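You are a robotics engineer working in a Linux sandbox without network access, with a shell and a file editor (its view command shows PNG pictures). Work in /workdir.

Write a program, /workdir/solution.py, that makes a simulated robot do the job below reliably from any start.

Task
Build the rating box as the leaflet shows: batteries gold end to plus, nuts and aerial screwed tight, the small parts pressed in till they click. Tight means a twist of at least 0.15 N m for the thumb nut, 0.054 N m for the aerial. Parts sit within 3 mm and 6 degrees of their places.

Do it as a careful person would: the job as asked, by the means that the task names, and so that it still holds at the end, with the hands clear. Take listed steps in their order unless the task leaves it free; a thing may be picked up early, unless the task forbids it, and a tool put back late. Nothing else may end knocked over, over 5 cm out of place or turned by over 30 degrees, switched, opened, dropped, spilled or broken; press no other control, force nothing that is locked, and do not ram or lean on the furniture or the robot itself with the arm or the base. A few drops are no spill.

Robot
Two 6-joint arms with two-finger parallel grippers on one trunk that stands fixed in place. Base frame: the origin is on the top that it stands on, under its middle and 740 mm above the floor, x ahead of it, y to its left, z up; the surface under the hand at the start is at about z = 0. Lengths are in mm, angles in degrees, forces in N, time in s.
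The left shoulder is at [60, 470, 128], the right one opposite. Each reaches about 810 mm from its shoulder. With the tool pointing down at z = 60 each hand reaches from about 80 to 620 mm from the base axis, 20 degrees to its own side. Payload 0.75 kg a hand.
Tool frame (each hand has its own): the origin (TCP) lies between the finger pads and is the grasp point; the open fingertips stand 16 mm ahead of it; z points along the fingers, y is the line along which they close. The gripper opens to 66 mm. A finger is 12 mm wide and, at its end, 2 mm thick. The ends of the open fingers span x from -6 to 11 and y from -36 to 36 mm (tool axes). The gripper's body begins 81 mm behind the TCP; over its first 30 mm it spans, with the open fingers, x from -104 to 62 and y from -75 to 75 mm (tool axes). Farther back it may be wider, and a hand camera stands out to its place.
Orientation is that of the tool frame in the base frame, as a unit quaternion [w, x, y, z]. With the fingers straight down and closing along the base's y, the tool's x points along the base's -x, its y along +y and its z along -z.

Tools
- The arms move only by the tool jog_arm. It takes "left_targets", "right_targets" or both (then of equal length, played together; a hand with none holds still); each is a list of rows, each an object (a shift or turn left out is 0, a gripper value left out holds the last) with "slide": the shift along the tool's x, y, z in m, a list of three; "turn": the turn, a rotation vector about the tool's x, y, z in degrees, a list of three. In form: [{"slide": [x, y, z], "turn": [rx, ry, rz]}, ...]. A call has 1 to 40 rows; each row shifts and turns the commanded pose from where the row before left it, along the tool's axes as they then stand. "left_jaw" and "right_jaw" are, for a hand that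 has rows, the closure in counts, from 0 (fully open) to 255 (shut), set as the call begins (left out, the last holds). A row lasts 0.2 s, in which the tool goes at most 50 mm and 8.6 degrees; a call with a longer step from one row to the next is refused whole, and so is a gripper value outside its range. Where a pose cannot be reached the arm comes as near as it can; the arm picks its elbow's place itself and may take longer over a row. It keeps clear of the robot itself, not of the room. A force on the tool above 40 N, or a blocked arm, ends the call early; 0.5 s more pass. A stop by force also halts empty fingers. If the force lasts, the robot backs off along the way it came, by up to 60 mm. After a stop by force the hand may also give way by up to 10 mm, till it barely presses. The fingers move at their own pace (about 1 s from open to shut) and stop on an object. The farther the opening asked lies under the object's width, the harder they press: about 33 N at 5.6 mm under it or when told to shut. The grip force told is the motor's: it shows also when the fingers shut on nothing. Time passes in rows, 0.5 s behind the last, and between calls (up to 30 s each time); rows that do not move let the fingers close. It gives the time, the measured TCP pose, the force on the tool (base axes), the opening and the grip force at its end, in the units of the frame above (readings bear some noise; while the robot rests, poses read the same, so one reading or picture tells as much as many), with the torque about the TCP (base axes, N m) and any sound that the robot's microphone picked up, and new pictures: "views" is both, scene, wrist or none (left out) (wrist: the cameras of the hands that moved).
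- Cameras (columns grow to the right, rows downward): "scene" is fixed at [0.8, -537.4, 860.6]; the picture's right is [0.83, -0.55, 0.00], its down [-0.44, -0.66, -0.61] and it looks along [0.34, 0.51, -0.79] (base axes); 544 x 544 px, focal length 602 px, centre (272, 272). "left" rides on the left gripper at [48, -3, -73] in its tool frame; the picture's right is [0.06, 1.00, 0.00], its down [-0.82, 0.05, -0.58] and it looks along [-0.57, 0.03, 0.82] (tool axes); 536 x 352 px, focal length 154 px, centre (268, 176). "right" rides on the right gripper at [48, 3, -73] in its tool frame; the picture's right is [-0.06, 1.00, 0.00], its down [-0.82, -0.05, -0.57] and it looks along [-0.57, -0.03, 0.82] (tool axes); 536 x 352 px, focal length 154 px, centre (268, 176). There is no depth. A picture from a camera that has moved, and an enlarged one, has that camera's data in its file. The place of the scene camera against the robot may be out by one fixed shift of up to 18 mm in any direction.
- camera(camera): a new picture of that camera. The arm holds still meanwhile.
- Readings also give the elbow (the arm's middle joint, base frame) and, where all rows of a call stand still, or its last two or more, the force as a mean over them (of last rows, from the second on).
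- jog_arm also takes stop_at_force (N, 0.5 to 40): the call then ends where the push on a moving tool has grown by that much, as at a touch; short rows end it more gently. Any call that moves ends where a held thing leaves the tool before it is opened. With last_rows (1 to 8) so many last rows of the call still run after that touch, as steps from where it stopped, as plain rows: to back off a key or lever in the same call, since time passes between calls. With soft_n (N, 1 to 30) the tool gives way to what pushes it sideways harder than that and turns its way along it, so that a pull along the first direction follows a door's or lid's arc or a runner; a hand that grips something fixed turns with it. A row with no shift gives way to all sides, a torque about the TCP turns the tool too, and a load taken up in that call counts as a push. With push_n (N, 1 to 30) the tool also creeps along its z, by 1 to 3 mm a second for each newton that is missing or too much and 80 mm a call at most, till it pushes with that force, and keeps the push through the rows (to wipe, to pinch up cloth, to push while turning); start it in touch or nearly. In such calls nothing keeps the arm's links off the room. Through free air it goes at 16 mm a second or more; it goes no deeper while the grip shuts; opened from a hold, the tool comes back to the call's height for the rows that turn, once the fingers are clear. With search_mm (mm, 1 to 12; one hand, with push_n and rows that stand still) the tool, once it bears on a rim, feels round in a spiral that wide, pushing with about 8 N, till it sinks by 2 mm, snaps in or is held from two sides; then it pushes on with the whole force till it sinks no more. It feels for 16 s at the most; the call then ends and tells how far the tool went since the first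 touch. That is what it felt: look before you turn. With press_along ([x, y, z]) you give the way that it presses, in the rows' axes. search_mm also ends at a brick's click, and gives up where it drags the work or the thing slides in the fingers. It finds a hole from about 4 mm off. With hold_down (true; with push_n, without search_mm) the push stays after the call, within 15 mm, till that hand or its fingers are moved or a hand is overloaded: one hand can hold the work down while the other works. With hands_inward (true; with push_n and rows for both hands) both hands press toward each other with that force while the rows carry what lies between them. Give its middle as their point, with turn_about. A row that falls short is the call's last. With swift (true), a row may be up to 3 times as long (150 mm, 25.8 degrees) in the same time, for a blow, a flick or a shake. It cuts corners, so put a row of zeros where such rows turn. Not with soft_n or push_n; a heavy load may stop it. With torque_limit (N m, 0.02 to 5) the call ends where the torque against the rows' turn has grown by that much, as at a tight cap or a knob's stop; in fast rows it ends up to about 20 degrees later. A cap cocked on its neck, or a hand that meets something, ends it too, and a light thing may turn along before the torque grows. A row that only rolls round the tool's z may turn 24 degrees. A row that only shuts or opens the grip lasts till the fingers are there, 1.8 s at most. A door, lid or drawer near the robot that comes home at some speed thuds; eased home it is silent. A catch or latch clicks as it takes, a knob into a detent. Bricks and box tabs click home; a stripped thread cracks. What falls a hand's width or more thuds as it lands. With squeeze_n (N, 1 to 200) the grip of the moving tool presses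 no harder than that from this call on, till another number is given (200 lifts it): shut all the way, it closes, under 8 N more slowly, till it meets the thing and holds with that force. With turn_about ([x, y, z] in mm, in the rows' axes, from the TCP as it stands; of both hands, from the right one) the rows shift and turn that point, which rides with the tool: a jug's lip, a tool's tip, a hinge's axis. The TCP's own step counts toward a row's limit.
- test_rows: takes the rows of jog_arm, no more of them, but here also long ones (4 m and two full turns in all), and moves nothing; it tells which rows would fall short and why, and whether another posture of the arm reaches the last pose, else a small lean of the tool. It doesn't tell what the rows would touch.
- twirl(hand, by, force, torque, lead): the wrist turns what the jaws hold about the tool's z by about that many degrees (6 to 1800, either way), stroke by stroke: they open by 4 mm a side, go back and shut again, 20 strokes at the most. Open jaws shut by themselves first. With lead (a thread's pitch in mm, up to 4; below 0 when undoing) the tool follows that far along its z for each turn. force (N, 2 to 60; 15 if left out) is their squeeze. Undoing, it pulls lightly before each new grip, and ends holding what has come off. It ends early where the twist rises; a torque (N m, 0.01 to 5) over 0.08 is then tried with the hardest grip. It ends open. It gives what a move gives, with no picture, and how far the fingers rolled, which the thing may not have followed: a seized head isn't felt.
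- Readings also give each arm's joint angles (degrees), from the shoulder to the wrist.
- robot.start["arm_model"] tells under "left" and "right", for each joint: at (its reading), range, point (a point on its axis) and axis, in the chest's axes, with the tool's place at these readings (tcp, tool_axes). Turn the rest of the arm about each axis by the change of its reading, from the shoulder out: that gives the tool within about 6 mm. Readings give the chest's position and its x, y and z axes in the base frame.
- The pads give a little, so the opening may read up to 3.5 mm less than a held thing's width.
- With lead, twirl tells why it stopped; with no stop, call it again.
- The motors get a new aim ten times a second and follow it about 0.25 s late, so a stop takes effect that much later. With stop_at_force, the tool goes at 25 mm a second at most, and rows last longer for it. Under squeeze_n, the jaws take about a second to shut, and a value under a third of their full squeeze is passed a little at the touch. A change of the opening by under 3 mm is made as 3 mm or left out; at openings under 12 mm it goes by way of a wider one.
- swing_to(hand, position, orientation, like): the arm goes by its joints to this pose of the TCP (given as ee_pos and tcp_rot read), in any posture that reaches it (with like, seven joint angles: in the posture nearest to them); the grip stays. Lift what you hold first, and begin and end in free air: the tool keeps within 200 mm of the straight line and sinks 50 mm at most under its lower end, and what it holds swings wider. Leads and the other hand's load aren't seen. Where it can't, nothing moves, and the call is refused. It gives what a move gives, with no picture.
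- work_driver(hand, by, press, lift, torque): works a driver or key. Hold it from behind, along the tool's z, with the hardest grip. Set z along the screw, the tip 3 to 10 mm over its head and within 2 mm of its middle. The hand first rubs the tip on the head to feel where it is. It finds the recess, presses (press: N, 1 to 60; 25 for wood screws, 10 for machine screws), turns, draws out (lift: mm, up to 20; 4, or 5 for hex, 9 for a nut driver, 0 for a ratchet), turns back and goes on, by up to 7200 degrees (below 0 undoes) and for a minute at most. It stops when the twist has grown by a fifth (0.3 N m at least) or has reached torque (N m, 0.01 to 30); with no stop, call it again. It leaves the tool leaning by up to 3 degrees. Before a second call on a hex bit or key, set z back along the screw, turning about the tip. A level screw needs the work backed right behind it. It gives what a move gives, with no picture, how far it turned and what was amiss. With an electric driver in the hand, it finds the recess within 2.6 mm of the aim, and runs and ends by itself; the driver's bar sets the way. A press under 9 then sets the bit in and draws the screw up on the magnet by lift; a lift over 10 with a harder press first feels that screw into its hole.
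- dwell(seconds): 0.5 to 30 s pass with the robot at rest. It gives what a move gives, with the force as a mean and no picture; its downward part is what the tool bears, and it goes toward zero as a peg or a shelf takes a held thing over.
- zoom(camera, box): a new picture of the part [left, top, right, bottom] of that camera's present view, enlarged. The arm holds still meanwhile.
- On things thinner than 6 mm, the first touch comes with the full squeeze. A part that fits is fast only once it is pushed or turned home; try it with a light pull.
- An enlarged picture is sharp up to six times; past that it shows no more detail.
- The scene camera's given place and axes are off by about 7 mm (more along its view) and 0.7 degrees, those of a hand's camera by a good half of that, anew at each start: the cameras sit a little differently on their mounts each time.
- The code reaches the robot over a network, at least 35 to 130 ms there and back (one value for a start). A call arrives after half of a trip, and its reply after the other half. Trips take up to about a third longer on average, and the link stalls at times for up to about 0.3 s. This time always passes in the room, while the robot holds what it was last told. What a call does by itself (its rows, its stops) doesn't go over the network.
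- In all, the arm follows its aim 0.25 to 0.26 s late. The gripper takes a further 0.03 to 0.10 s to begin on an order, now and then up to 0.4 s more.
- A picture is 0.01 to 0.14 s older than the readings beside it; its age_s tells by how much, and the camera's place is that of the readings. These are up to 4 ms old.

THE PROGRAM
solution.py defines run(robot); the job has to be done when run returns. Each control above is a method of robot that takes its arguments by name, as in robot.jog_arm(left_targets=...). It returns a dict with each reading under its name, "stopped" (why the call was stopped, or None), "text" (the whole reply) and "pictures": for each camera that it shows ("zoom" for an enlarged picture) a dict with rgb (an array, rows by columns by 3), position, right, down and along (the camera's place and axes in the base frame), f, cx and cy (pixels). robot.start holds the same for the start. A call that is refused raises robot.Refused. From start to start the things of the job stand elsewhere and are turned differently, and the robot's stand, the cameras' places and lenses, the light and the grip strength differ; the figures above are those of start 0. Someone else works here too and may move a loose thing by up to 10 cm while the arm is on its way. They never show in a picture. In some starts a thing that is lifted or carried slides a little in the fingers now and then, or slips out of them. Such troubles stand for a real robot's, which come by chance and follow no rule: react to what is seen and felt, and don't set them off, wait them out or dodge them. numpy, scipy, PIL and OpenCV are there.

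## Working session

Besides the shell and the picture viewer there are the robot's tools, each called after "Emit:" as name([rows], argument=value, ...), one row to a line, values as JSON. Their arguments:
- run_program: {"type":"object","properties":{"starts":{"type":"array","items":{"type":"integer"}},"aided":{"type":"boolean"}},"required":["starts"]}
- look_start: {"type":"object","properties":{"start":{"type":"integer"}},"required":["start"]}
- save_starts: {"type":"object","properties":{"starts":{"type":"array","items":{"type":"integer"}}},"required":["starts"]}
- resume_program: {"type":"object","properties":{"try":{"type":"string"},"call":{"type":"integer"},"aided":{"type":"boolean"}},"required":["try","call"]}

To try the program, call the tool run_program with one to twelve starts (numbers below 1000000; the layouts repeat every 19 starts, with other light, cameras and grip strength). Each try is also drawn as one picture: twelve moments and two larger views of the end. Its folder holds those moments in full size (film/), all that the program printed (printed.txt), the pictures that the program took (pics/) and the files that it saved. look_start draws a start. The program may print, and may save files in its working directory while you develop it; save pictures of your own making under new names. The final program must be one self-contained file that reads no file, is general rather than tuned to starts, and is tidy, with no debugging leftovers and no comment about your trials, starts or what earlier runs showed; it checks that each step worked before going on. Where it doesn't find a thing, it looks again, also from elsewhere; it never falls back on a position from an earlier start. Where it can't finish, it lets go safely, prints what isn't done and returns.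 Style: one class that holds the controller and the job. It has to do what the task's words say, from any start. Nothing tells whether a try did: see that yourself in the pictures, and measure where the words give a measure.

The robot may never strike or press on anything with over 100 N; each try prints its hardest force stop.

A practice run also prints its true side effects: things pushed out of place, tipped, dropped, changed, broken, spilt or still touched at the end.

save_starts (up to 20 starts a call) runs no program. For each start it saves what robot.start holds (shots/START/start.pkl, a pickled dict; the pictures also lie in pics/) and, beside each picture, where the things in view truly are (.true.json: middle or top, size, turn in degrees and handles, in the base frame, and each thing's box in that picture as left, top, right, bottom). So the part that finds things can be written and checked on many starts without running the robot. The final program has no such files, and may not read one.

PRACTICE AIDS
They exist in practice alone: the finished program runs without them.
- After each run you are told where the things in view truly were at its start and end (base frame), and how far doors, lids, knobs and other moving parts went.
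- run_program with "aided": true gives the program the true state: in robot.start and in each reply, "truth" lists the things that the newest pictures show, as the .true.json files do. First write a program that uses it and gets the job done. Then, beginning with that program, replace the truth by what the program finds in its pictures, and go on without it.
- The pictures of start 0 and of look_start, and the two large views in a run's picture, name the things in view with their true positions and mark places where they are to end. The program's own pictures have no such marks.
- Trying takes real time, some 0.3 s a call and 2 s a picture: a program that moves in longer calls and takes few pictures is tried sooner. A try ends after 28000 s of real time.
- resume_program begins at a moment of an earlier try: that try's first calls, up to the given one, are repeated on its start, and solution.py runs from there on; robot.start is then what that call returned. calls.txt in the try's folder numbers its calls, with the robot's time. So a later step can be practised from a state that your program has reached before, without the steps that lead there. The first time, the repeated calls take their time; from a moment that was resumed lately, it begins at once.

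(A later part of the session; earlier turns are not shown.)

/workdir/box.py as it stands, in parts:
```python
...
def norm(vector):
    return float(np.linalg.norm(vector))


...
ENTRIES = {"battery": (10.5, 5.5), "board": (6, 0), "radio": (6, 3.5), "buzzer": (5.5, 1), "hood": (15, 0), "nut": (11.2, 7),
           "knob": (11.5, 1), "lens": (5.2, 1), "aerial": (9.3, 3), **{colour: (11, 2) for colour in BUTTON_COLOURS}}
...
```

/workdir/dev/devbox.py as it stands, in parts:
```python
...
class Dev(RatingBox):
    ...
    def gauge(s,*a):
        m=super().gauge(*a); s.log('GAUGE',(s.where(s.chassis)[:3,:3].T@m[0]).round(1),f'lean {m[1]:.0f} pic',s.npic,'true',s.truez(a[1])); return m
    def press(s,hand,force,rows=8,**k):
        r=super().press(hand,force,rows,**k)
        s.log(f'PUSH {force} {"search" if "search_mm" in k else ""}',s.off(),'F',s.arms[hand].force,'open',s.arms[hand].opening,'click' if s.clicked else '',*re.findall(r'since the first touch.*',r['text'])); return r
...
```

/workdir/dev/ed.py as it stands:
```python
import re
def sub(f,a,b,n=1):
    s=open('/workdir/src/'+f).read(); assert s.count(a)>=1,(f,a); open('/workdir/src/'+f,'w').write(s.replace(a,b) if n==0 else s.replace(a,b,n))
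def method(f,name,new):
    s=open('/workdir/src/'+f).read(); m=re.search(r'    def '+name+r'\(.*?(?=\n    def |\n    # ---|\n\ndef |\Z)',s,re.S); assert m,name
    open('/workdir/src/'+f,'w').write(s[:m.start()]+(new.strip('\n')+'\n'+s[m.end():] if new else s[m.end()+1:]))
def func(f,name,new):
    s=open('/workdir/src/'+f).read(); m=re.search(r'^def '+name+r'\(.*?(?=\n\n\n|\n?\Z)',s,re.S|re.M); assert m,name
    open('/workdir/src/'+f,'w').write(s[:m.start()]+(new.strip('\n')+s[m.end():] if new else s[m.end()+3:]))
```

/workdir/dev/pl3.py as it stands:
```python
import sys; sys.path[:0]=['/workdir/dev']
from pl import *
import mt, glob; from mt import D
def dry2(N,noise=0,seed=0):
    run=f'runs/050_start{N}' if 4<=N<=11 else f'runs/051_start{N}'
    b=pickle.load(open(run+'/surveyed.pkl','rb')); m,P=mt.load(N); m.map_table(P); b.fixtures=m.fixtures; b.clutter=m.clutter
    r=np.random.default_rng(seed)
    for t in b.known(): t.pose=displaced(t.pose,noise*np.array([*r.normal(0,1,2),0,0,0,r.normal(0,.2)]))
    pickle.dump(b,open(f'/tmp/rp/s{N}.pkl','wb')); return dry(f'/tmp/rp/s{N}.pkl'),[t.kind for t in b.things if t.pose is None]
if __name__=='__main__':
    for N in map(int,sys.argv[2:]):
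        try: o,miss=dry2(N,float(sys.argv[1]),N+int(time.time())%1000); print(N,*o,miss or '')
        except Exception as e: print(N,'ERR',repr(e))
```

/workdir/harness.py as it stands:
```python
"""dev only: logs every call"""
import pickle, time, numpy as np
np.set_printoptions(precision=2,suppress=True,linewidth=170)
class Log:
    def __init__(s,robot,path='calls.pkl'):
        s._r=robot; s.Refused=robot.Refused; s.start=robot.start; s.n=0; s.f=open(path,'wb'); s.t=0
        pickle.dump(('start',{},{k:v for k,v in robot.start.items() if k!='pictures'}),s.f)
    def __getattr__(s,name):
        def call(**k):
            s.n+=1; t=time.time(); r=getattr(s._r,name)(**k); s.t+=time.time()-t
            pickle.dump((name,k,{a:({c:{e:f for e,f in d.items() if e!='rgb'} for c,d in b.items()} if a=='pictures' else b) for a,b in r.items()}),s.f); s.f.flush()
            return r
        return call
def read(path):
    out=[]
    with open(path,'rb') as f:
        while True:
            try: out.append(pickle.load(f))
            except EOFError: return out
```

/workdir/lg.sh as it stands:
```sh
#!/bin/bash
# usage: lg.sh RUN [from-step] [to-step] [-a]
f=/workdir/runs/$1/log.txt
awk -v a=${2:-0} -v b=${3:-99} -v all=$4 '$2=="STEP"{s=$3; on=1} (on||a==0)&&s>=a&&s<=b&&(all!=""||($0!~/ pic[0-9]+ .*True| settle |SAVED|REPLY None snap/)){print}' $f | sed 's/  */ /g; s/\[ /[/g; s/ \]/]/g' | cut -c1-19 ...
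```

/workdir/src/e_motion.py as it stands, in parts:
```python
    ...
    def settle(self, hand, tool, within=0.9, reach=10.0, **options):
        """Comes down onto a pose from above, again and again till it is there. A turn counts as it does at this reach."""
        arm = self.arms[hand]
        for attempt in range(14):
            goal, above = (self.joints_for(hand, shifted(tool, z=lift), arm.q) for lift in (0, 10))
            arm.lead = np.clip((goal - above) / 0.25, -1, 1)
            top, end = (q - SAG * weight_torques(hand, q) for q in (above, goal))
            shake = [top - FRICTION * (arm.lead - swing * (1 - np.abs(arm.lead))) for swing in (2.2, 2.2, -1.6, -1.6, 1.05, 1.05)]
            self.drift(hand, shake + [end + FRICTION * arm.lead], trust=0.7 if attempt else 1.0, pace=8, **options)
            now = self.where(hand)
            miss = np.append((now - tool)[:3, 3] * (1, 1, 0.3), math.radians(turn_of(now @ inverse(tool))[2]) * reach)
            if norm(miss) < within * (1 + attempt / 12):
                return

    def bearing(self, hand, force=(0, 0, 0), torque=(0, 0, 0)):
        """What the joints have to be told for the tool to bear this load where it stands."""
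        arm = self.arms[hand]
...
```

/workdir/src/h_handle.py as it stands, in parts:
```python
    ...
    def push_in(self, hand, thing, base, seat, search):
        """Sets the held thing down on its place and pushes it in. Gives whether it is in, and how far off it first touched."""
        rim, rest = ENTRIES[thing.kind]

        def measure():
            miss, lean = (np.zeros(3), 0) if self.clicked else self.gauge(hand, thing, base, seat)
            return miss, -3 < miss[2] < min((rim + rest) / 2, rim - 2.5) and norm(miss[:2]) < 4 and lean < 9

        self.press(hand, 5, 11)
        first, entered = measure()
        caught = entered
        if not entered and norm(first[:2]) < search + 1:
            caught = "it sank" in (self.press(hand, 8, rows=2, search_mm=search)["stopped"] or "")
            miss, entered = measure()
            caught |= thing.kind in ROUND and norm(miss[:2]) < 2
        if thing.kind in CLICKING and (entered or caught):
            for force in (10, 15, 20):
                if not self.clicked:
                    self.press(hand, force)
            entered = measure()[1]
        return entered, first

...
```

```bash
cd /workdir && cat dev/devbox.py | head -150; ./lg.sh 052_start34 15 15 -a | head -90
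```

```text
"""dev only: logging subclass, checkpoints"""
import sys; sys.path[:0]=['/workdir']
import re, pickle, os, time, traceback
from box import *
from harness import Log
from PIL import Image, ImageDraw
def overlay(b,pic,things=None,text=''):
    im=(255*(pic.rgb.clip(0,255)/255)**.75).astype(np.uint8)
    im[cv2.morphologyEx(pic.free.astype(np.uint8),cv2.MORPH_GRADIENT,np.ones((2,2)))>0]=(0,200,255)
    eye=pic.camera[:3,3]
    for t in things or b.known():
        W=b.where(t); L=outline(t.shape,carry(inverse(W),eye),max(.3,3*norm(W[:3,3]-eye)/pic.focus)); P=carry(W,L[:,:3])
        if not len(P) or not in_view(pic,P).any(): continue
        r,c,i=pixel_at(pic.free,project(pic,P[~b.blocked(pic,P,t,W)])); im[r[i],c[i]]=(255,0,255)
    im=Image.fromarray(im); ImageDraw.Draw(im).text((3,3),text,fill=(255,255,0)); return im
KIND={'rating box chassis':'chassis','circuit board':'board','rating box hood':'hood','radio module':'radio','thumb nut':'nut','volume knob':'knob','lamp lens':'lens'}
kind_of=lambda n:KIND.get(n,n.split()[0])
class Dev(RatingBox):
    npic=0; keep=False; truth=()
    def __getstate__(s): return {k:v for k,v in s.__dict__.items() if k not in('robot','pic')}
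    def log(s,*a):
        with open('log.txt','a') as f: print(s.robot.n,*a,file=f)
    def save(s,name):
        s.calls=s.robot.n; pickle.dump(s,open(name+'.pkl','wb')); s.log('SAVED',name)
    def take_in(s,reply):
        s.reply=reply
        if reply['stopped'] or reply.get('heard') or 'strokes' in reply: s.log('REPLY',reply['stopped'],reply.get('heard'),reply.get('fingers rolled',''))
        r=super().take_in(reply)
        return r
    def shoot(s,hand,box=None):
        reply = s.robot.zoom(camera=hand, box=box) if box else s.robot.camera(camera=hand)
        s.truth=reply.get('truth',()); s.npic+=1
        s.pic=s.develop(hand, next(iter(reply["pictures"].values()))); s.pic.n=s.npic; s.pic.notes=''
        s.draw(s.pic); return s.pic
    def draw(s,pic): os.makedirs('ov',exist_ok=True); overlay(s,pic,text=f'{pic.n} {pic.hand} {pic.notes}').save(f'ov/{pic.n:03d}.jpg',quality=88)
    def match(s,*a): s.lastmatch=r=super().match(*a); return r
    def track(s,pic,thing,*a,**k):
        before=s.against_camera(pic,thing)[0]; before=inverse(pic.camera)@before; s.lastshare=None
        r=super().track(pic,thing,*a,**k)
        if r is not None:
            after=s.against_camera(pic,thing)[0]; d=twist_of(inverse(pose(*after[:3,3]))@after@inverse(pic.camera@before)@pose(*after[:3,3]))
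            s.log(f' pic{pic.n} {thing.kind} {bool(r)} score {s.lastmatch.score:.2f} share {s.lastmatch.share:.2f} moved',d.round(1))
            pic.notes+=f' {thing.kind}:{int(bool(r))}'; s.draw(pic)
            if s.keep and norm((after-pic.camera)[:3,3])<260:
                os.makedirs('tr',exist_ok=True); pickle.dump((SimpleNamespace(rgb=pic.rgb.astype(np.float16),free=pic.free,focus=pic.focus,centre=pic.centre,camera=pic.camera.copy()),after,thing.parent if isinstance(thing.parent,str) else None),open(f'tr/{pic.n:03d}_{thing.kind}.pkl','wb'))
        return r
    def check_grip(s,pic,th):
        p=th.pose; super().check_grip(pic,th); d=twist_of(th.pose@inverse(p)); m=carry(th.pose,(0,0,HOLDS[th.kind][0]))-carry(p,(0,0,HOLDS[th.kind][0]))
        if norm(m)>2 or norm(d[3:])>3: s.log('SLID',th.kind,m.round(1),d[3:].round(),'pic',pic.n,'tilt',round(math.degrees(math.acos(min(1,abs(s.where(th)[2,2]))))),'true',[t['tilt'] for t in s.truth if kind_of(t['name'])==th.kind])
    def settle(s,hand,tool,*a,**k):
        n=s.robot.n; r=super().settle(hand,tool,*a,**k); W=s.where(hand)
        s.log(' settle',s.robot.n-n,(W-tool)[:3,3].round(1),turn_of(W@inverse(tool)).round(1)); return r
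    cur=None
    def truez(s,th):
        T=[t for t in s.truth if kind_of(t['name'])==th.kind and norm(np.subtract(t['centre'],s.where(th)[:3,3])[:2])<30] if th.pose is not None else []
        return [(t['centre'][2],t['tilt']) for t in T]
    def off(s):
        if not s.cur or len(s.cur)!=3: return ''
        th,base,seat=s.cur
        if th.pose is None or s.root(base).pose is None: return 'lost'
        G=s.where(base)@seat; W=s.where(th); C=s.where(s.chassis)[:3,:3]
        return f'off {(C.T@(W-G)[:3,3]).round(1)} lean {s.offset(th,base,seat)[1]:.1f}'
    def plan(s,thing,*a,**k):
        t=time.time(); m=super().plan(thing,*a,**k); G=m.goal
        s.log(f'PLAN {thing.kind} {m.hand} cost {m.cost:.1f} final {m.final} from',m.start[:3,3].round(),'to',None if G is None else G[:3,3].round(),f'pitch {math.degrees(math.acos(min(1,-(m.start@m.grip)[2,2]))):.0f} {time.time()-t:.0f}s'); s.move=m; return m
    def clasp(s,hand,thing,*a):
        r=super().clasp(hand,thing,*a); s.log(f'CLASP {thing.kind} {r} open {s.arms[hand].opening} pad',carry(thing.pose,(0,0,HOLDS[thing.kind][0])).round(1)); return r
    drops=()
    def travel(s,hand,tool,**k):
        th=s.arms[hand].load
        if th is None or s.step not in s.drops: return super().travel(hand,tool,**k)
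        s.drops=[d for d in s.drops if d!=s.step]; rb=s.robot; key=hand+'_targets'; n=np.random.default_rng(rb.n).integers(2,6)
        class Once:
            def __getattr__(_,a): return getattr(rb,a)
            def jog_arm(_,**kw):
                s.robot=rb; rows=kw[key]; rb.jog_arm(**{key:rows[:n]}); r=rb.jog_arm(**{key:rows[n:n+2]+[{}]*3,hand+'_jaw':0}); s.take_in(r); s.lose(th); s.setbacks=getattr(s,'setbacks',0)-1
                s.log('DROPPED',th.kind,'from',th.last_place.round()); raise RuntimeError('dropped')
        s.robot=Once(); super().travel(hand,tool,**k)
    def find(s,th):
        n=s.npic
        try: super().find(th)
        finally:
            T=[(t['centre'],t['tilt']) for t in s.robot.camera(camera='scene').get('truth',[])+list(s.truth) if kind_of(t['name'])==th.kind]
            s.log('FOUND',th.kind,None if th.pose is None else (middle_of(th.shape,s.where(th)).round().tolist(),round(math.degrees(math.acos(np.clip(s.where(th)[2,2],-1,1))))),f'pics {n+1}-{s.npic}','true',sorted(set(map(str,T))))
    def sightings(s,pictures,wanted,astray,tries):
        r=super().sightings(pictures,wanted,astray,tries)
        if astray:
            o={}
            for a,k,p in r: o.setdefault((round(math.degrees(math.acos(np.clip(p[2,2],-1,1)))),tuple((middle_of(SHAPES[k],p)/(30,30,20)).round())),(round(float(a),2),middle_of(SHAPES[k],p).round().astype(int).tolist()))
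            s.log('SIGHTED' if tries==1 else 'EXAMINE',[p.n for p in pictures],[(v[0],k[0],v[1]) for k,v in o.items()][:4])
        return r
    def insert(s,hand,thing,base,seat):
        s.cur=thing,base,seat; r=super().insert(hand,thing,base,seat); return r
    def hover(s,hand,thing,base,seat,within,*a):
        super().hover(hand,thing,base,seat,within,*a)
        if within<1: s.log('HOVER',s.off(),'pad',carry(thing.pose,(0,0,HOLDS[thing.kind][0])).round(1),'q',s.arms[hand].q.round(),'truetilt',[t['tilt'] for t in s.truth if kind_of(t['name'])==thing.kind])
    def gauge(s,*a):
        m=super().gauge(*a); s.log('GAUGE',(s.where(s.chassis)[:3,:3].T@m[0]).round(1),f'lean {m[1]:.0f} pic',s.npic,'true',s.truez(a[1])); return m
    def press(s,hand,force,rows=8,**k):
        r=super().press(hand,force,rows,**k)
        s.log(f'PUSH {force} {"search" if "search_mm" in k else ""}',s.off(),'F',s.arms[hand].force,'open',s.arms[hand].opening,'click' if s.clicked else '',*re.findall(r'since the first touch.*',r['text'])); return r
    def receive(s,taker,thing,grip):
        z=thing.pose[2,3]; s.log('RECEIVE held',thing.pose[:3,3].round(1),'grip z',grip[2,3].round(1)); 
        try: super().receive(taker,thing,grip)
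        finally: s.log('RECEIVED',thing.parent,s.lastheld)
    def loosen(s,thing,d,*a):
        if getattr(thing,'cover',0): s.lastheld=thing.pose[:3,3].round(1); s.log(' held',s.lastheld)
        super().loosen(thing,d,*a)
    lastheld=None
    def set_down(s,hand,thing,goal):
        s.cur=None; s.log('SETDOWN',thing.kind,goal[:3,3].round()); super().set_down(hand,thing,goal)
    def let_go(s,hand,thing,*a):
        W=s.where(hand); z=s.where(thing)[2,3]; super().let_go(hand,thing,*a); s.log('LETGO z',round(z,1),'rose',(s.where(hand)-W)[:3,3].round(1))
    def inspect(s,hand,thing,base,seat):
        r=super().inspect(hand,thing,base,seat); s.log('INSPECT',s.off(),'pic',s.npic,'true',s.truez(thing)); return r
    def roll(s,hand,by,step,opening,**k):
        r=super().roll(hand,by,step,opening,**k); s.felt=getattr(s,'felt',[])+[s.arms[hand].torque[2]]; return r
    def run_down(s,hand,*a):
        s.felt=[]; W=s.where(hand); r=super().run_down(hand,*a); s.log('RUNDOWN',round(r),np.array(s.felt),'from z',W[2,3].round(1),'drift',(s.where(hand)-W)[:3,3].round(1)); return r
    def tighten(s,hand,*a):
        s.felt=[]; W=s.where(hand); r=super().tighten(hand,*a); s.log('TIGHTEN',round(r,3),np.array(s.felt),'from z',W[2,3].round(1),'drift',(s.where(hand)-W)[:3,3].round(1)); return r
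    def advance(s,*a):
        try: super().advance(*a)
        except (RuntimeError,s.robot.Refused):
            s.setback(); raise
    def setback(s):
        s.log('SETBACK',traceback.format_exc().strip().split('\n')[-1],[f.name for f in traceback.extract_tb(sys.exc_info()[2]) if 'box.py' in f.filename and 'devbox' not in f.filename][2:]); s.setbacks=getattr(s,'setbacks',0)+1
        s.save(f'setback{s.robot.n}')
        if s.setbacks>s.patience: raise SystemError('too many setbacks')
    patience=6; stop=99
    def install(s,kind,base,seat):
        i=sum(t.fitted for t in s.things)
        if i>=s.stop: raise SystemError('stop')
        s.step=i; s.cur=None
        if s.skip: s.setbacks=0
        s.log(f'STEP {i} {kind}')
        try: super().install(kind,base,seat)
        except SystemError:
            if not s.skip or kind in('board','hood'): raise
            for h in SIDE: s.leave(h)
            th=[t for t in s.things if t.kind==kind and not t.fitted][0]; th.fitted=True; s.log('SKIPPED',kind)
        s.log('TRUE',tell(s,kind)); s.save(f'done{i}')
    skip=False; step=-1
    def survey(s):
        super().survey(); s.log('SURVEY gains',[round(float(a.red_gain),2) for a in s.arms.values()],'leaflet',len(s.fixtures)>3,'missing',[t.kind for t in s.things if t.pose is None]); s.save('surveyed')
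def refresh(b):
    b.fixtures[:3]=[(SHAPES["mast"], pose())] + [(SHAPES["arm base"], pose(*at[:2])) for at in SHOULDER.values()]
    for a in b.arms.values(): vars(a).setdefault('red_gain',1.0)
    for t in b.things:
        t.shape=SHAPES['closed box' if t.kind=='hood' and t.fitted else t.kind]; vars(t).setdefault('attempts',[]); vars(t).setdefault("lay",pose())
729 STEP 15 aerial
729 PLAN aerial right cost 5.9 final False from [236. -253. 4.] to [160. 0. 0.] pitch 0 2s
732 pic141 aerial True score 0.87 share 0.81 moved [0.1 0.5 -1.8 -0.6 0.5 -5.8]
733 settle 1 [0.4 1.5 -0.4] [0.3 -0.2 -0.4]
734 pic142 aerial True score 0.86 share 0.75 moved [-0.5 0.2 0.3 0.1 0.1 -6.9]
735 settle 1 [-0.2 -0.2 -1.] [-0.1 0. 0.]
737 CLASP aerial True open 13.3 pad [2. -0. 11.7]
738 SETDOWN aerial [160. 0. 0.]
740 pic143 aerial True score 0.93 share 0.67 moved [0. 0.2 0.9 -0.2 0.2 0.]
740 pic143 aerial True score 0.93 share 0.68 moved [0. -0. 1.3 -0.3 0.2 -0.]
742 settle 2 [-0.8 0. -1.4] [0. 0.1 -0.1]
743 PUSH 4 F [1.1 1.3 3.3] open 13.3 click
746 LETGO z 0.4 rose [-0.7 -1.9 32.7]
747 PLAN aerial left cost 0.9 final True from [160. 1. 0.] to [330. 87. 52.] pitch 0 0s
750 pic144 aerial True score 0.92 share 0.78 moved [-3.3 -6.5 -2.6 1.6 1.2 7.1]
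752 settle 2 [-0.9 -0.5 0.5] [-0.1 -0. 0.]
753 pic145 aerial True score 0.91 share 0.73 moved [0.1 0.1 0.3 -0.2 0.1 1.3]
758 settle 5 [-0.3 -0. -0.4] [0.1 -0.1 -0.1]
760 CLASP aerial True open 13.3 pad [2. 0. 12.5]
763 pic146 aerial True score 0.85 share 0.60 moved [0.6 -0.7 0.3 -0.6 -0.6 0.]
763 pic146 aerial True score 0.87 share 0.56 moved [2. -2.4 -2.4 -10.8 -8.9 0.7]
763 pic146 hood True score 0.89 share 0.94 moved [2.8 -0.8 1.1 0. -0.8 -0.3]
765 settle 2 [0.8 -0.7 -1.] [0.1 0.3 -0.]
766 pic147 aerial True score 0.84 share 0.59 moved [0.1 -0.1 -0.3 -0.5 -0.5 0.]
766 pic147 aerial True score 0.85 share 0.58 moved [1.3 -1.6 -2.9 -10.4 -8.2 0.9]
766 pic147 hood True score 0.94 share 0.94 moved [0.5 0.5 -0.2 0.2 -0.3 -0.]
769 settle 3 [0.5 0.3 -0.7] [-0.2 0.1 0.]
769 HOVER off [0.2 -0.4 12.1] lean 0.2 pad [1.7 0.1 12.6] q [54. 25. 79. 0. 78. -6.] truetilt [1]
770 PUSH 5 off [-0.1 -0.5 4.5] lean 0.3 F [0.2 -0.8 4.1] open 13.3 
771 pic148 aerial True score 0.83 share 0.58 moved [0.1 -0.1 -0.6 0.1 0.1 -0.]
771 pic148 aerial True score 0.88 share 0.57 moved [1.2 -1.5 -2.6 -9.8 -7.7 0.9]
771 pic148 hood True score 0.98 share 0.95 moved [0.3 0.1 -0.2 0.3 -0.4 0.]
771 GAUGE [-0.1 -0.8 3.5] lean 1 pic 148 true [(98.0, 1)]
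778 RUNDOWN 330 [0.03 -0.01 0.05 -0.02] from z 95.1 drift [0.3 -0.9 3.]
780 pic149 hood True score 0.93 share 0.97 moved [1.1 -1.3 0.4 -0. -0.3 0.3]
780 pic149 aerial False score 0.00 share 0.00 moved [0. -0. -0. 0. 0. 0.]
781 pic150 hood True score 0.93 share 0.97 moved [0. 0.1 0.2 0. -0.2 0.]
781 pic150 aerial False score 0.46 share 0.38 moved [0. -0. -0. 0. 0. -0.]
784 pic151 hood True score 0.95 share 0.79 moved [-1.7 0.4 -0.3 0. 0.5 -0.1]
784 pic151 aerial False score 0.35 share 0.31 moved [0. -0. -0. -0. -0. 0.]
784 SETBACK RuntimeError: the aerial did not stay in its place ['inspect']
784 SAVED setback784
786 pic152 hood True score 0.91 share 0.91 moved [-0.8 0.5 -0.1 0.1 0.1 -0.4]
788 pic153 hood True score 0.95 share 0.93 moved [3. 1.5 0.2 0.1 -0.1 0.1]
790 pic154 hood True score 0.93 share 0.88 moved [0.4 -2.6 1.9 -0.3 -0. -0.1]
790 SIGHTED [152, 153, 154] [(0.86, 90, [424, 204, 8]), (0.76, 90, [405, 193, 8]), (0.74, 90, [446, 213, 8]), (0.72, 180, [405, 194, 38])]
790 pic153 aerial True score 0.92 share 0.80 moved [-0.7 -0.3 -1.7 0.6 -0.9 0.]
790 pic154 aerial True score 0.94 share 0.74 moved [-3.4 -3.1 -0.9 -0.2 0.3 0.1]
794 EXAMINE [155, 156] [(0.79, 90, [420, 201, 8]), (0.63, 90, [401, 192, 8]), (0.54, 90, [454, 221, 8]), (0.45, 180, [417, 216, 38])]
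794 pic155 aerial True score 0.97 share 0.69 moved [1. 2.4 -2.1 1.4 -1.6 1.4]
794 pic156 aerial True score 0.92 share 0.80 moved [-1.4 -2.5 -3.9 -1.1 3.8 -1.9]
795 FOUND aerial ([423.0, 199.0, 7.0], 89) pics 152-156 true ['([417.0, 206.0, 8.0], 90)']
795 PLAN aerial left cost 17.8 final False from [456. 217. 6.] to [449. 243. 7.] pitch 0 10s
797 pic157 aerial True score 0.91 share 0.64 moved [-1.7 3.8 -1.1 0.8 -0.1 -0.]
798 settle 1 [-1.2 0.1 1.] [-0.1 0. 0.3]
799 pic158 aerial True score 0.91 share 0.62 moved [0.7 0.4 -0.8 -0.1 -1. 0.2]
805 settle 6 [-0.2 -0. 0.3] [-0. 0.1 -0.]
807 CLASP aerial True open 13.3 pad [2.9 0. 12.2]
808 SETDOWN aerial [449. 243. 7.]
810 pic159 aerial True score 0.91 share 0.69 moved [-0.1 0.9 1.7 -4.8 0.2 -0.4]
810 pic159 aerial True score 0.92 share 0.69 moved [-0.2 1.5 2.4 -5.9 0.1 -0.5]
810 SLID aerial [0.7 0. 0.2] [0. -5. 0.] pic 159 tilt 87 true []
811 settle 1 [-1.7 0.5 -0.4] [-0. 0.3 -0.2]
812 PUSH 4 F [-1.7 0.6 5.8] open 13.3 
815 LETGO z 5.4 rose [-0.2 0.4 32.]
816 PLAN aerial left cost 12.7 final False from [447. 243. 7.] to [390. 390. 0.] pitch 44 5s
818 pic160 aerial True score 0.79 share 0.74 moved [-0.9 -8. -5.9 2.5 -0.3 -0.7]
819 settle 1 [-1.1 0.9 1.1] [-0.1 -0.1 0.1]
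820 pic161 aerial True score 0.92 share 0.57 moved [0.3 7. -0.4 -2.5 0.4 0.2]
827 settle 7 [0.4 0.4 0.3] [0.1 0. -0.2]
829 CLASP aerial True open 13.3 pad [6. 0. 15.6]
830 SETDOWN aerial [390. 390. 0.]
832 pic162 aerial True score 0.91 share 0.64 moved [-1.1 -0.7 2.9 -1.9 1.2 0.3]
832 pic162 aerial True score 0.91 share 0.64 moved [0.5 4.2 2.7 2.6 -0.3 0.]
832 SLID aerial [2. 0.6 -1.9] [-0. 2. -1.] pic 162 tilt 2 true []
833 settle 1 [-1.7 0.2 -1.7] [-0.1 0.3 0.1]
834 PUSH 4 F [-0.1 1.7 4.4] open 13.3 
837 LETGO z 1.0 rose [0.2 -0.5 32.]
838 PLAN aerial left cost 0.9 final True from [389. 390. 0.] to [332. 87. 52.] pitch 0 0s
840 pic163 aerial True score 0.92 share 0.77 moved [3.1 5.6 -2.6 -0.2 1.4 -4.3]
841 settle 1 [-0.8 -0. 0.5] [-0.2 -0.2 0.6]
842 pic164 aerial True score 0.91 share 0.75 moved [-0.7 -0.1 0.5 0.3 -0.2 9.6]
844 settle 2 [0. 0.4 0.4] [0.1 0.1 -0.1]
847 CLASP aerial True open 13.3 pad [0.4 0. 12.1]
850 pic165 aerial True score 0.82 share 0.55 moved [0.5 -0.6 0.2 -0.4 -0.3 -0.]
850 pic165 aerial True score 0.87 share 0.51 moved [1.6 -2. -1.6 -13.1 -9.9 0.5]
850 pic165 hood True score 0.94 share 0.92 moved [2.4 -1. 0.9 -0.1 -0.3 -0.3]
852 settle 2 [-0.8 0.8 0.1] [-0.2 0. -0.2]
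853 pic166 aerial True score 0.84 share 0.53 moved [0. -0. -0.1 -0.2 -0.2 0.]
853 pic166 aerial True score 0.92 share 0.51 moved [0.6 -0.9 -0.9 -12.3 -8.7 0.7]
```

```bash
cd /workdir && for r in runs/05[0-2]*; do n=$(basename $r); echo "== $n"; ./lg.sh $n 15 15 | grep -E "HOVER|PUSH [58]|GAUGE|RUNDOWN|SETBACK" | sed 's/pad.*//; s/lean [0-9.]* F.*open [0-9.]*//; s/RUNDOWN \([0-9-]*\).*/RUNDOWN \1/' | cut -d' ' -f2- | head -9 | tr '\n' '|' | cut -c1-420; echo; done 2>/dev/null
```

```text
== 050_start10
HOVER off [-0.2 0.2 13.1] lean 0.1 |PUSH 5 off [-0.7 0.6 1.6]  |GAUGE [-0.7 0.9 0.3] pic 145 true []|RUNDOWN 1184|

== 050_start11
HOVER off [0.7 -0.2 13.2] lean 0.1 |PUSH 5 off [-0.4 0.3 0.9]  |GAUGE [-0.6 0.5 0.7] pic 132 true [(93.0, 0)]|RUNDOWN 1084|

== 050_start4
HOVER off [-0.1 0.1 12.9] lean 0.1 |PUSH 5 off [-1. 0.2 0.3]  |GAUGE [-1. 0.7 0.2] pic 122 true [(93.0, 0)]|RUNDOWN 1195|

== 050_start5
HOVER off [-0.4 -0. 11.8] lean 0.1 |PUSH 5 off [-0.3 1.2 1.1]  |GAUGE [-0.6 1.3 -0.3] pic 127 true [(93.0, 0)]|RUNDOWN 1187|

== 050_start6
HOVER off [-0.2 -0.1 12.1] lean 0.3 |PUSH 5 off [-0.9 -0.9 0.8]  |GAUGE [-1. -0.7 -0.1] pic 144 true [(93.0, 0)]|RUNDOWN 1178|

== 050_start7
HOVER off [0.3 -0.4 12.3] lean 0.1 |PUSH 5 off [-1.3 0.5 -1.]  |GAUGE [-1.5 0.9 -1.2] pic 137 true [(93.0, 0)]|RUNDOWN 1184|

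== 050_start8

== 050_start9
HOVER off [-0.5 0.1 12.6] lean 0.1 |PUSH 5 off [-0.1 0.3 2.4]  |GAUGE [-0.3 0.6 1.5] pic 122 true [(93.0, 0)]|RUNDOWN 1190|

== 051_start0

== 051_start1
SETBACK RuntimeError: dropped ['insert', 'travel', 'glide', 'drift', 'send']|HOVER off [0.2 0.2 11.9] lean 0.1 |PUSH 5 off [-0.2 0.2 1.3]  |GAUGE [-0.5 0.7 0.6] pic 223 true [(93.0, 0)]|RUNDOWN 1093|

== 051_start12
SETBACK RuntimeError: dropped ['insert', 'travel', 'glide', 'drift', 'send']|SETBACK RuntimeError: no hand can bring the aerial to its place ['plan']|SETBACK RuntimeError: no hand can bring the aerial to its place ['plan']|SETBACK RuntimeError: no hand can bring the aerial to its place ['plan']|SETBACK RuntimeError: no hand can bring the aerial to its place ['plan']|SETBACK RuntimeError: no hand can bring the aerial 

== 051_start13
HOVER off [-0.2 -0.2 13.3] lean 0.3 |PUSH 5 off [-1.1 0.5 0.2]  |GAUGE [-1.2 0.7 -0.5] pic 335 true [(93.0, 0)]|RUNDOWN 1134|

== 051_start14

== 051_start15
HOVER off [0.5 -0.5 14.5] lean 0.1 |PUSH 5 off [-0.7 -0.7 2.]  |GAUGE [-0.8 -0.8 0.8] pic 378 true []|RUNDOWN 1184|

== 051_start16
SETBACK RuntimeError: dropped ['insert', 'travel', 'glide', 'drift', 'send']|HOVER off [-0.3 -0. 13.6] lean 0.2 |PUSH 5 off [-1.3 0.4 1.6]  |GAUGE [-1. 0.6 0.7] pic 297 true [(93.0, 0)]|RUNDOWN 1127|

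== 051_start17

== 051_start18

== 051_start19
HOVER off [0.2 -0.3 12.5] lean 0.3 |PUSH 5 off [-0.2 0.2 0.9]  |GAUGE [-0.2 0.9 0.9] pic 262 true [(94.0, 0)]|RUNDOWN 1177|

== 051_start2
HOVER off [0.1 -0.2 12.] lean 0.1 |PUSH 5 off [-0.4 -0.6 2.4]  |GAUGE [-0.2 -1.5 0.] pic 179 true []|RUNDOWN 1187|

== 051_start3

== 052_start20
HOVER off [0.1 0.7 11.5] lean 0.0 |PUSH 5 off [0. 1. 2.2]  |GAUGE [-0.1 0.3 0.7] lean 0 pic 134 true [(92.0, 18)]|RUNDOWN 120|RUNDOWN 1006|

== 052_start21
HOVER off [-0. 0.1 13.2] lean 0.3 |PUSH 5 off [-0.6 -0.5 1.5]  |GAUGE [-0.7 -1. -0.4] lean 0 pic 130 true [(93.0, 0)]|RUNDOWN 1180|

== 052_start22
HOVER off [0.3 -0.5 12.2] lean 0.1 |PUSH 5 off [-0.9 0.9 0.6]  |GAUGE [-1.4 1.1 -0.1] lean 1 pic 167 true []|RUNDOWN 1160|

== 052_start25
HOVER off [0.3 0.2 12.5] lean 0.0 |PUSH 5 off [-0.3 -0.1 1.1]  |GAUGE [-0.7 -0.2 0.6] lean 0 pic 141 true [(93.0, 0)]|RUNDOWN 1188|

== 052_start31
HOVER off [0.3 0. 12.6] lean 0.2 |PUSH 5 off [-1.1 0.4 0.1]  |GAUGE [-1.2 0.8 -0.9] lean 0 pic 145 true []|RUNDOWN 1209|

== 052_start32
HOVER off [-0. 0.6 12.7] lean 0.0 |PUSH 5 off [-0.3 0.4 1.5]  |GAUGE [-0.8 0.5 -0.2] lean 0 pic 127 true [(93.0, 0)]|RUNDOWN 1185|

== 052_start33

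== 052_start34
HOVER off [0.2 -0.4 12.1] lean 0.2 |PUSH 5 off [-0.1 -0.5 4.5]  |GAUGE [-0.1 -0.8 3.5] lean 1 pic 148 true [(98.0, 1)]|RUNDOWN 330|SETBACK RuntimeError: the aerial did not stay in its place ['inspect']|HOVER off [0.3 0.1 12.5] lean 0.3 |PUSH 5 off [-1. -1. 1.3]  |GAUGE [-0.9 -1.4 0.3] lean 1 pic 167 true []|RUNDOWN 1182|

== 052_start35
HOVER off [-0. 0.7 13.4] lean 0.2 |PUSH 5 off [0.1 0.5 2.7]  |GAUGE [-0.1 0.5 1.5] lean 1 pic 130 true [(93.0, 0)]|RUNDOWN 1181|

== 052_start36
HOVER off [-0.3 -0.2 13.2] lean 0.3 |PUSH 5 off [0.8 -0.1 3.4]  |GAUGE [0.2 -0.5 3.] lean 1 pic 130 true []|RUNDOWN 1074|SETBACK RuntimeError: a pose is out of reach ['rise', 'line_to', 'joints_for']|

== 052_start37
HOVER off [0. 0.1 12.8] lean 0.0 |PUSH 5 off [-0.8 -1. 1.5]  |GAUGE [-0.7 -1.1 1.1] lean 1 pic 135 true [(93.0, 0)]|RUNDOWN 1086|

== 052_start38
HOVER off [0.1 -0.1 12.6] lean 0.3 |PUSH 5 off [-0.3 0.6 0.8]  |GAUGE [-0.3 0.7 1.] lean 0 pic 130 true [(93.0, 0)]|RUNDOWN 1097|
```

```bash
cd /workdir && cat > /tmp/e1.py <<'EOF'
import sys; sys.path[:0]=['/workdir/dev']
from ed import *
sub('h_handle.py','''        rim, rest = ENTRIES[thing.kind]

        def measure():
            miss, lean = (np.zeros(3), 0) if self.clicked else self.gauge(hand, thing, base, seat)
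            return miss, -3 < miss[2] < min((rim + rest) / 2, rim - 2.5) and norm(miss[:2]) < 4 and lean < 9

        self.press(hand, 5, 11)
        first, entered = measure()
        caught = entered
        if not entered and norm(first[:2]) < search + 1:
            caught = "it sank" in (self.press(hand, 8, rows=2, search_mm=search)["stopped"] or "")
            miss, entered = measure()
''','''        rim, rest = ENTRIES[thing.kind]
        low = min((rim + rest) / 2, rim - 2.5, rest + 5)
        surely_low = 1.8 if thing.kind == "aerial" else low  # its plain outline tells little of how deep it sits

        def measure(limit):
            miss, lean = (np.zeros(3), 0) if self.clicked else self.gauge(hand, thing, base, seat)
            return miss, -3 < miss[2] < limit and norm(miss[:2]) < 4 and lean < 9

        self.press(hand, 5, 11)
        first, entered = measure(surely_low)
        caught = entered
        if not entered and norm(first[:2]) < search + 1:
            caught = "it sank" in (self.press(hand, 8, rows=2, search_mm=search)["stopped"] or "")
            miss, entered = measure(low if caught else surely_low)
''')
sub('h_handle.py',"entered = measure()[1]","entered = measure(low)[1]")
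sub('e_motion.py','''            if norm(miss) < within * (1 + attempt / 12):
                return
''','''            if norm(miss) < within * (1 + attempt / 12):
                return
        if norm(miss) > 8:
            raise RuntimeError(f"the {hand} hand does not get to its place")
''')
EOF
python /tmp/e1.py && ./build.sh && sed -n 150,200p dev/devbox.py; ./lg.sh 052_start34 14 14 -a | tail -3; ./lg.sh 052_start33 1 1 -a | tail -2; (time timeout 550 python dev/pl3.py 3 14 17 0 1 2 3) 2>&1 | tail -40
```

```text
        t.shape=SHAPES['closed box' if t.kind=='hood' and t.fitted else t.kind]; vars(t).setdefault('attempts',[]); vars(t).setdefault("lay",pose())
    return b
def resume(robot,path):
    b=pickle.load(open('/workdir/runs/'+path+'.pkl','rb')); b.robot=Log(robot); b.robot.n=b.calls; open('offset','w').write(str(b.calls)); b.setbacks=0
    vars(b).setdefault('rehearsal',None); vars(b).setdefault('box_adrift',False); b.clicked=False
    for a in b.arms.values(): vars(a).setdefault('torque',np.zeros(3))
    for t in b.things:
        vars(t).setdefault("cover",[]); vars(t).setdefault("lay",pose()); vars(t).setdefault("decoys",[]); vars(t).setdefault('last_place',np.array([300.,0,0]))
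    return refresh(b)
def tell(b,*kinds):
    """true pose of things relative to the true chassis"""
    T=b.robot.camera(camera='scene').get('truth',[])+list(b.truth)
    T=list({(t['name'],round(t['centre'][0]/9),round(t['centre'][1]/9)):t for t in T[::-1]}.values())
    ch=[t for t in T if 'chassis' in t['name']]
    if not ch: return ''
    C=pose(*ch[-1]['centre'][:2],0,rz=ch[-1]['yaw']); s=f"chassis {ch[-1]['centre'][:2]} {ch[-1]['yaw']}"
    for t in T:
        if kind_of(t['name']) in kinds and abs(carry(inverse(C),t['centre'])[1])<40: s+=f" | {kind_of(t['name'])} {carry(inverse(C),t['centre']).round()} yaw {wrap(t['yaw']-heading(C)):.0f} tilt {t['tilt']}"
    return s
def go(robot,path=None,**k):
    t0=time.time(); c0=time.process_time(); b=resume(robot,path) if path else Dev(Log(robot)); vars(b).update(k)
    try:
        if path:
            for kind,base,seat in STEPS[sum(t.fitted for t in b.things):]: b.install(kind,getattr(b,base),seat)
            for h in SIDE: b.park(h)
        else: b.run()
    except SystemError: pass
    except Exception: b.log("CRASH",traceback.format_exc()[-700:])
    b.log('END',sum(t.fitted for t in b.things),'fitted, setbacks',getattr(b,'setbacks',0),'pics',b.npic,f'wall {time.time()-t0:.0f} robot {b.robot.t:.0f} cpu {time.process_time()-c0:.0f}'); b.log('FINAL',tell(b,*KINDS[1:]))
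728 INSPECT off [-0.1 0.2 -0.1] lean 3.4 pic 140 true [(58.0, 0)]
729 TRUE chassis [340.0, -32.0] 92.0 | lens [97. 5. 58.] yaw 167 tilt 0
729 SAVED done14
108 TRUE chassis [362.0, 137.0] -88.0 | battery [-44. -0. 21.] yaw 0 tilt 11 | battery [-108. -0. 21.] yaw 0 tilt 34
108 SAVED done1
14 batt:l2 batt:l1 boar:l8 radi:l1 buzz:l3 hood:l1 nut:l2 nut:l7sr2(3s) red:r6sl1(2s) oran:l6 yell:r7 gree:r5 blue:l3 knob:l2 lens:r5hl1 aeri:r8sl3(3s) 
17 batt:l1 batt:l1 boar:l1 radi:l15 buzz:l3 hood:l2 nut:r7sl2(3s) nut:l3 red:r7sl1(2s) oran:r7sl1(2s) yell:r7 gree:r4 blue:l1 knob:l6 lens:r6hl1 aeri:r4 
0 batt:l1 batt:l1 boar:l2 radi:l4 buzz:r3 hood:l4 nut:l2 nut:r3 red:l2 oran:r3 yell:r2 gree:r2 blue:r2 knob:l6 lens:l5hr1 aeri:r1 
1 batt:l1 batt:l2 boar:l4 radi:l7sr1(3s) buzz:r3 hood:r2 nut:l2 nut:r7sr2(3s) red:r1 oran:r1 yell:r1 gree:r1 blue:r2 knob:r2 lens:r10sl5hr1(2s) aeri:r1 
2 batt:l2 batt:l1 boar:l2 radi:l1 buzz:l3 hood:r1 nut:r2 nut:r7sl2(3s) red:r1 oran:r2 yell:r2 gree:l1 blue:r4 knob:r2 lens:r6hl1 aeri:r6sl1(2s) 
3 batt:l1 batt:l2 boar:l2 radi:l2 buzz:r3 hood:l2 nut:l2 nut:r2 red:r7 oran:r5 yell:r3 gree:l1 blue:l1 knob:l4 lens:l6hr1 aeri:r1 

real	0m52.528s
user	0m56.419s
sys	0m1.699s
```

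```bash
cd /workdir && cp box.py solution.py && cp box.py /tmp/box_056.py
```

```text
(no output)
```

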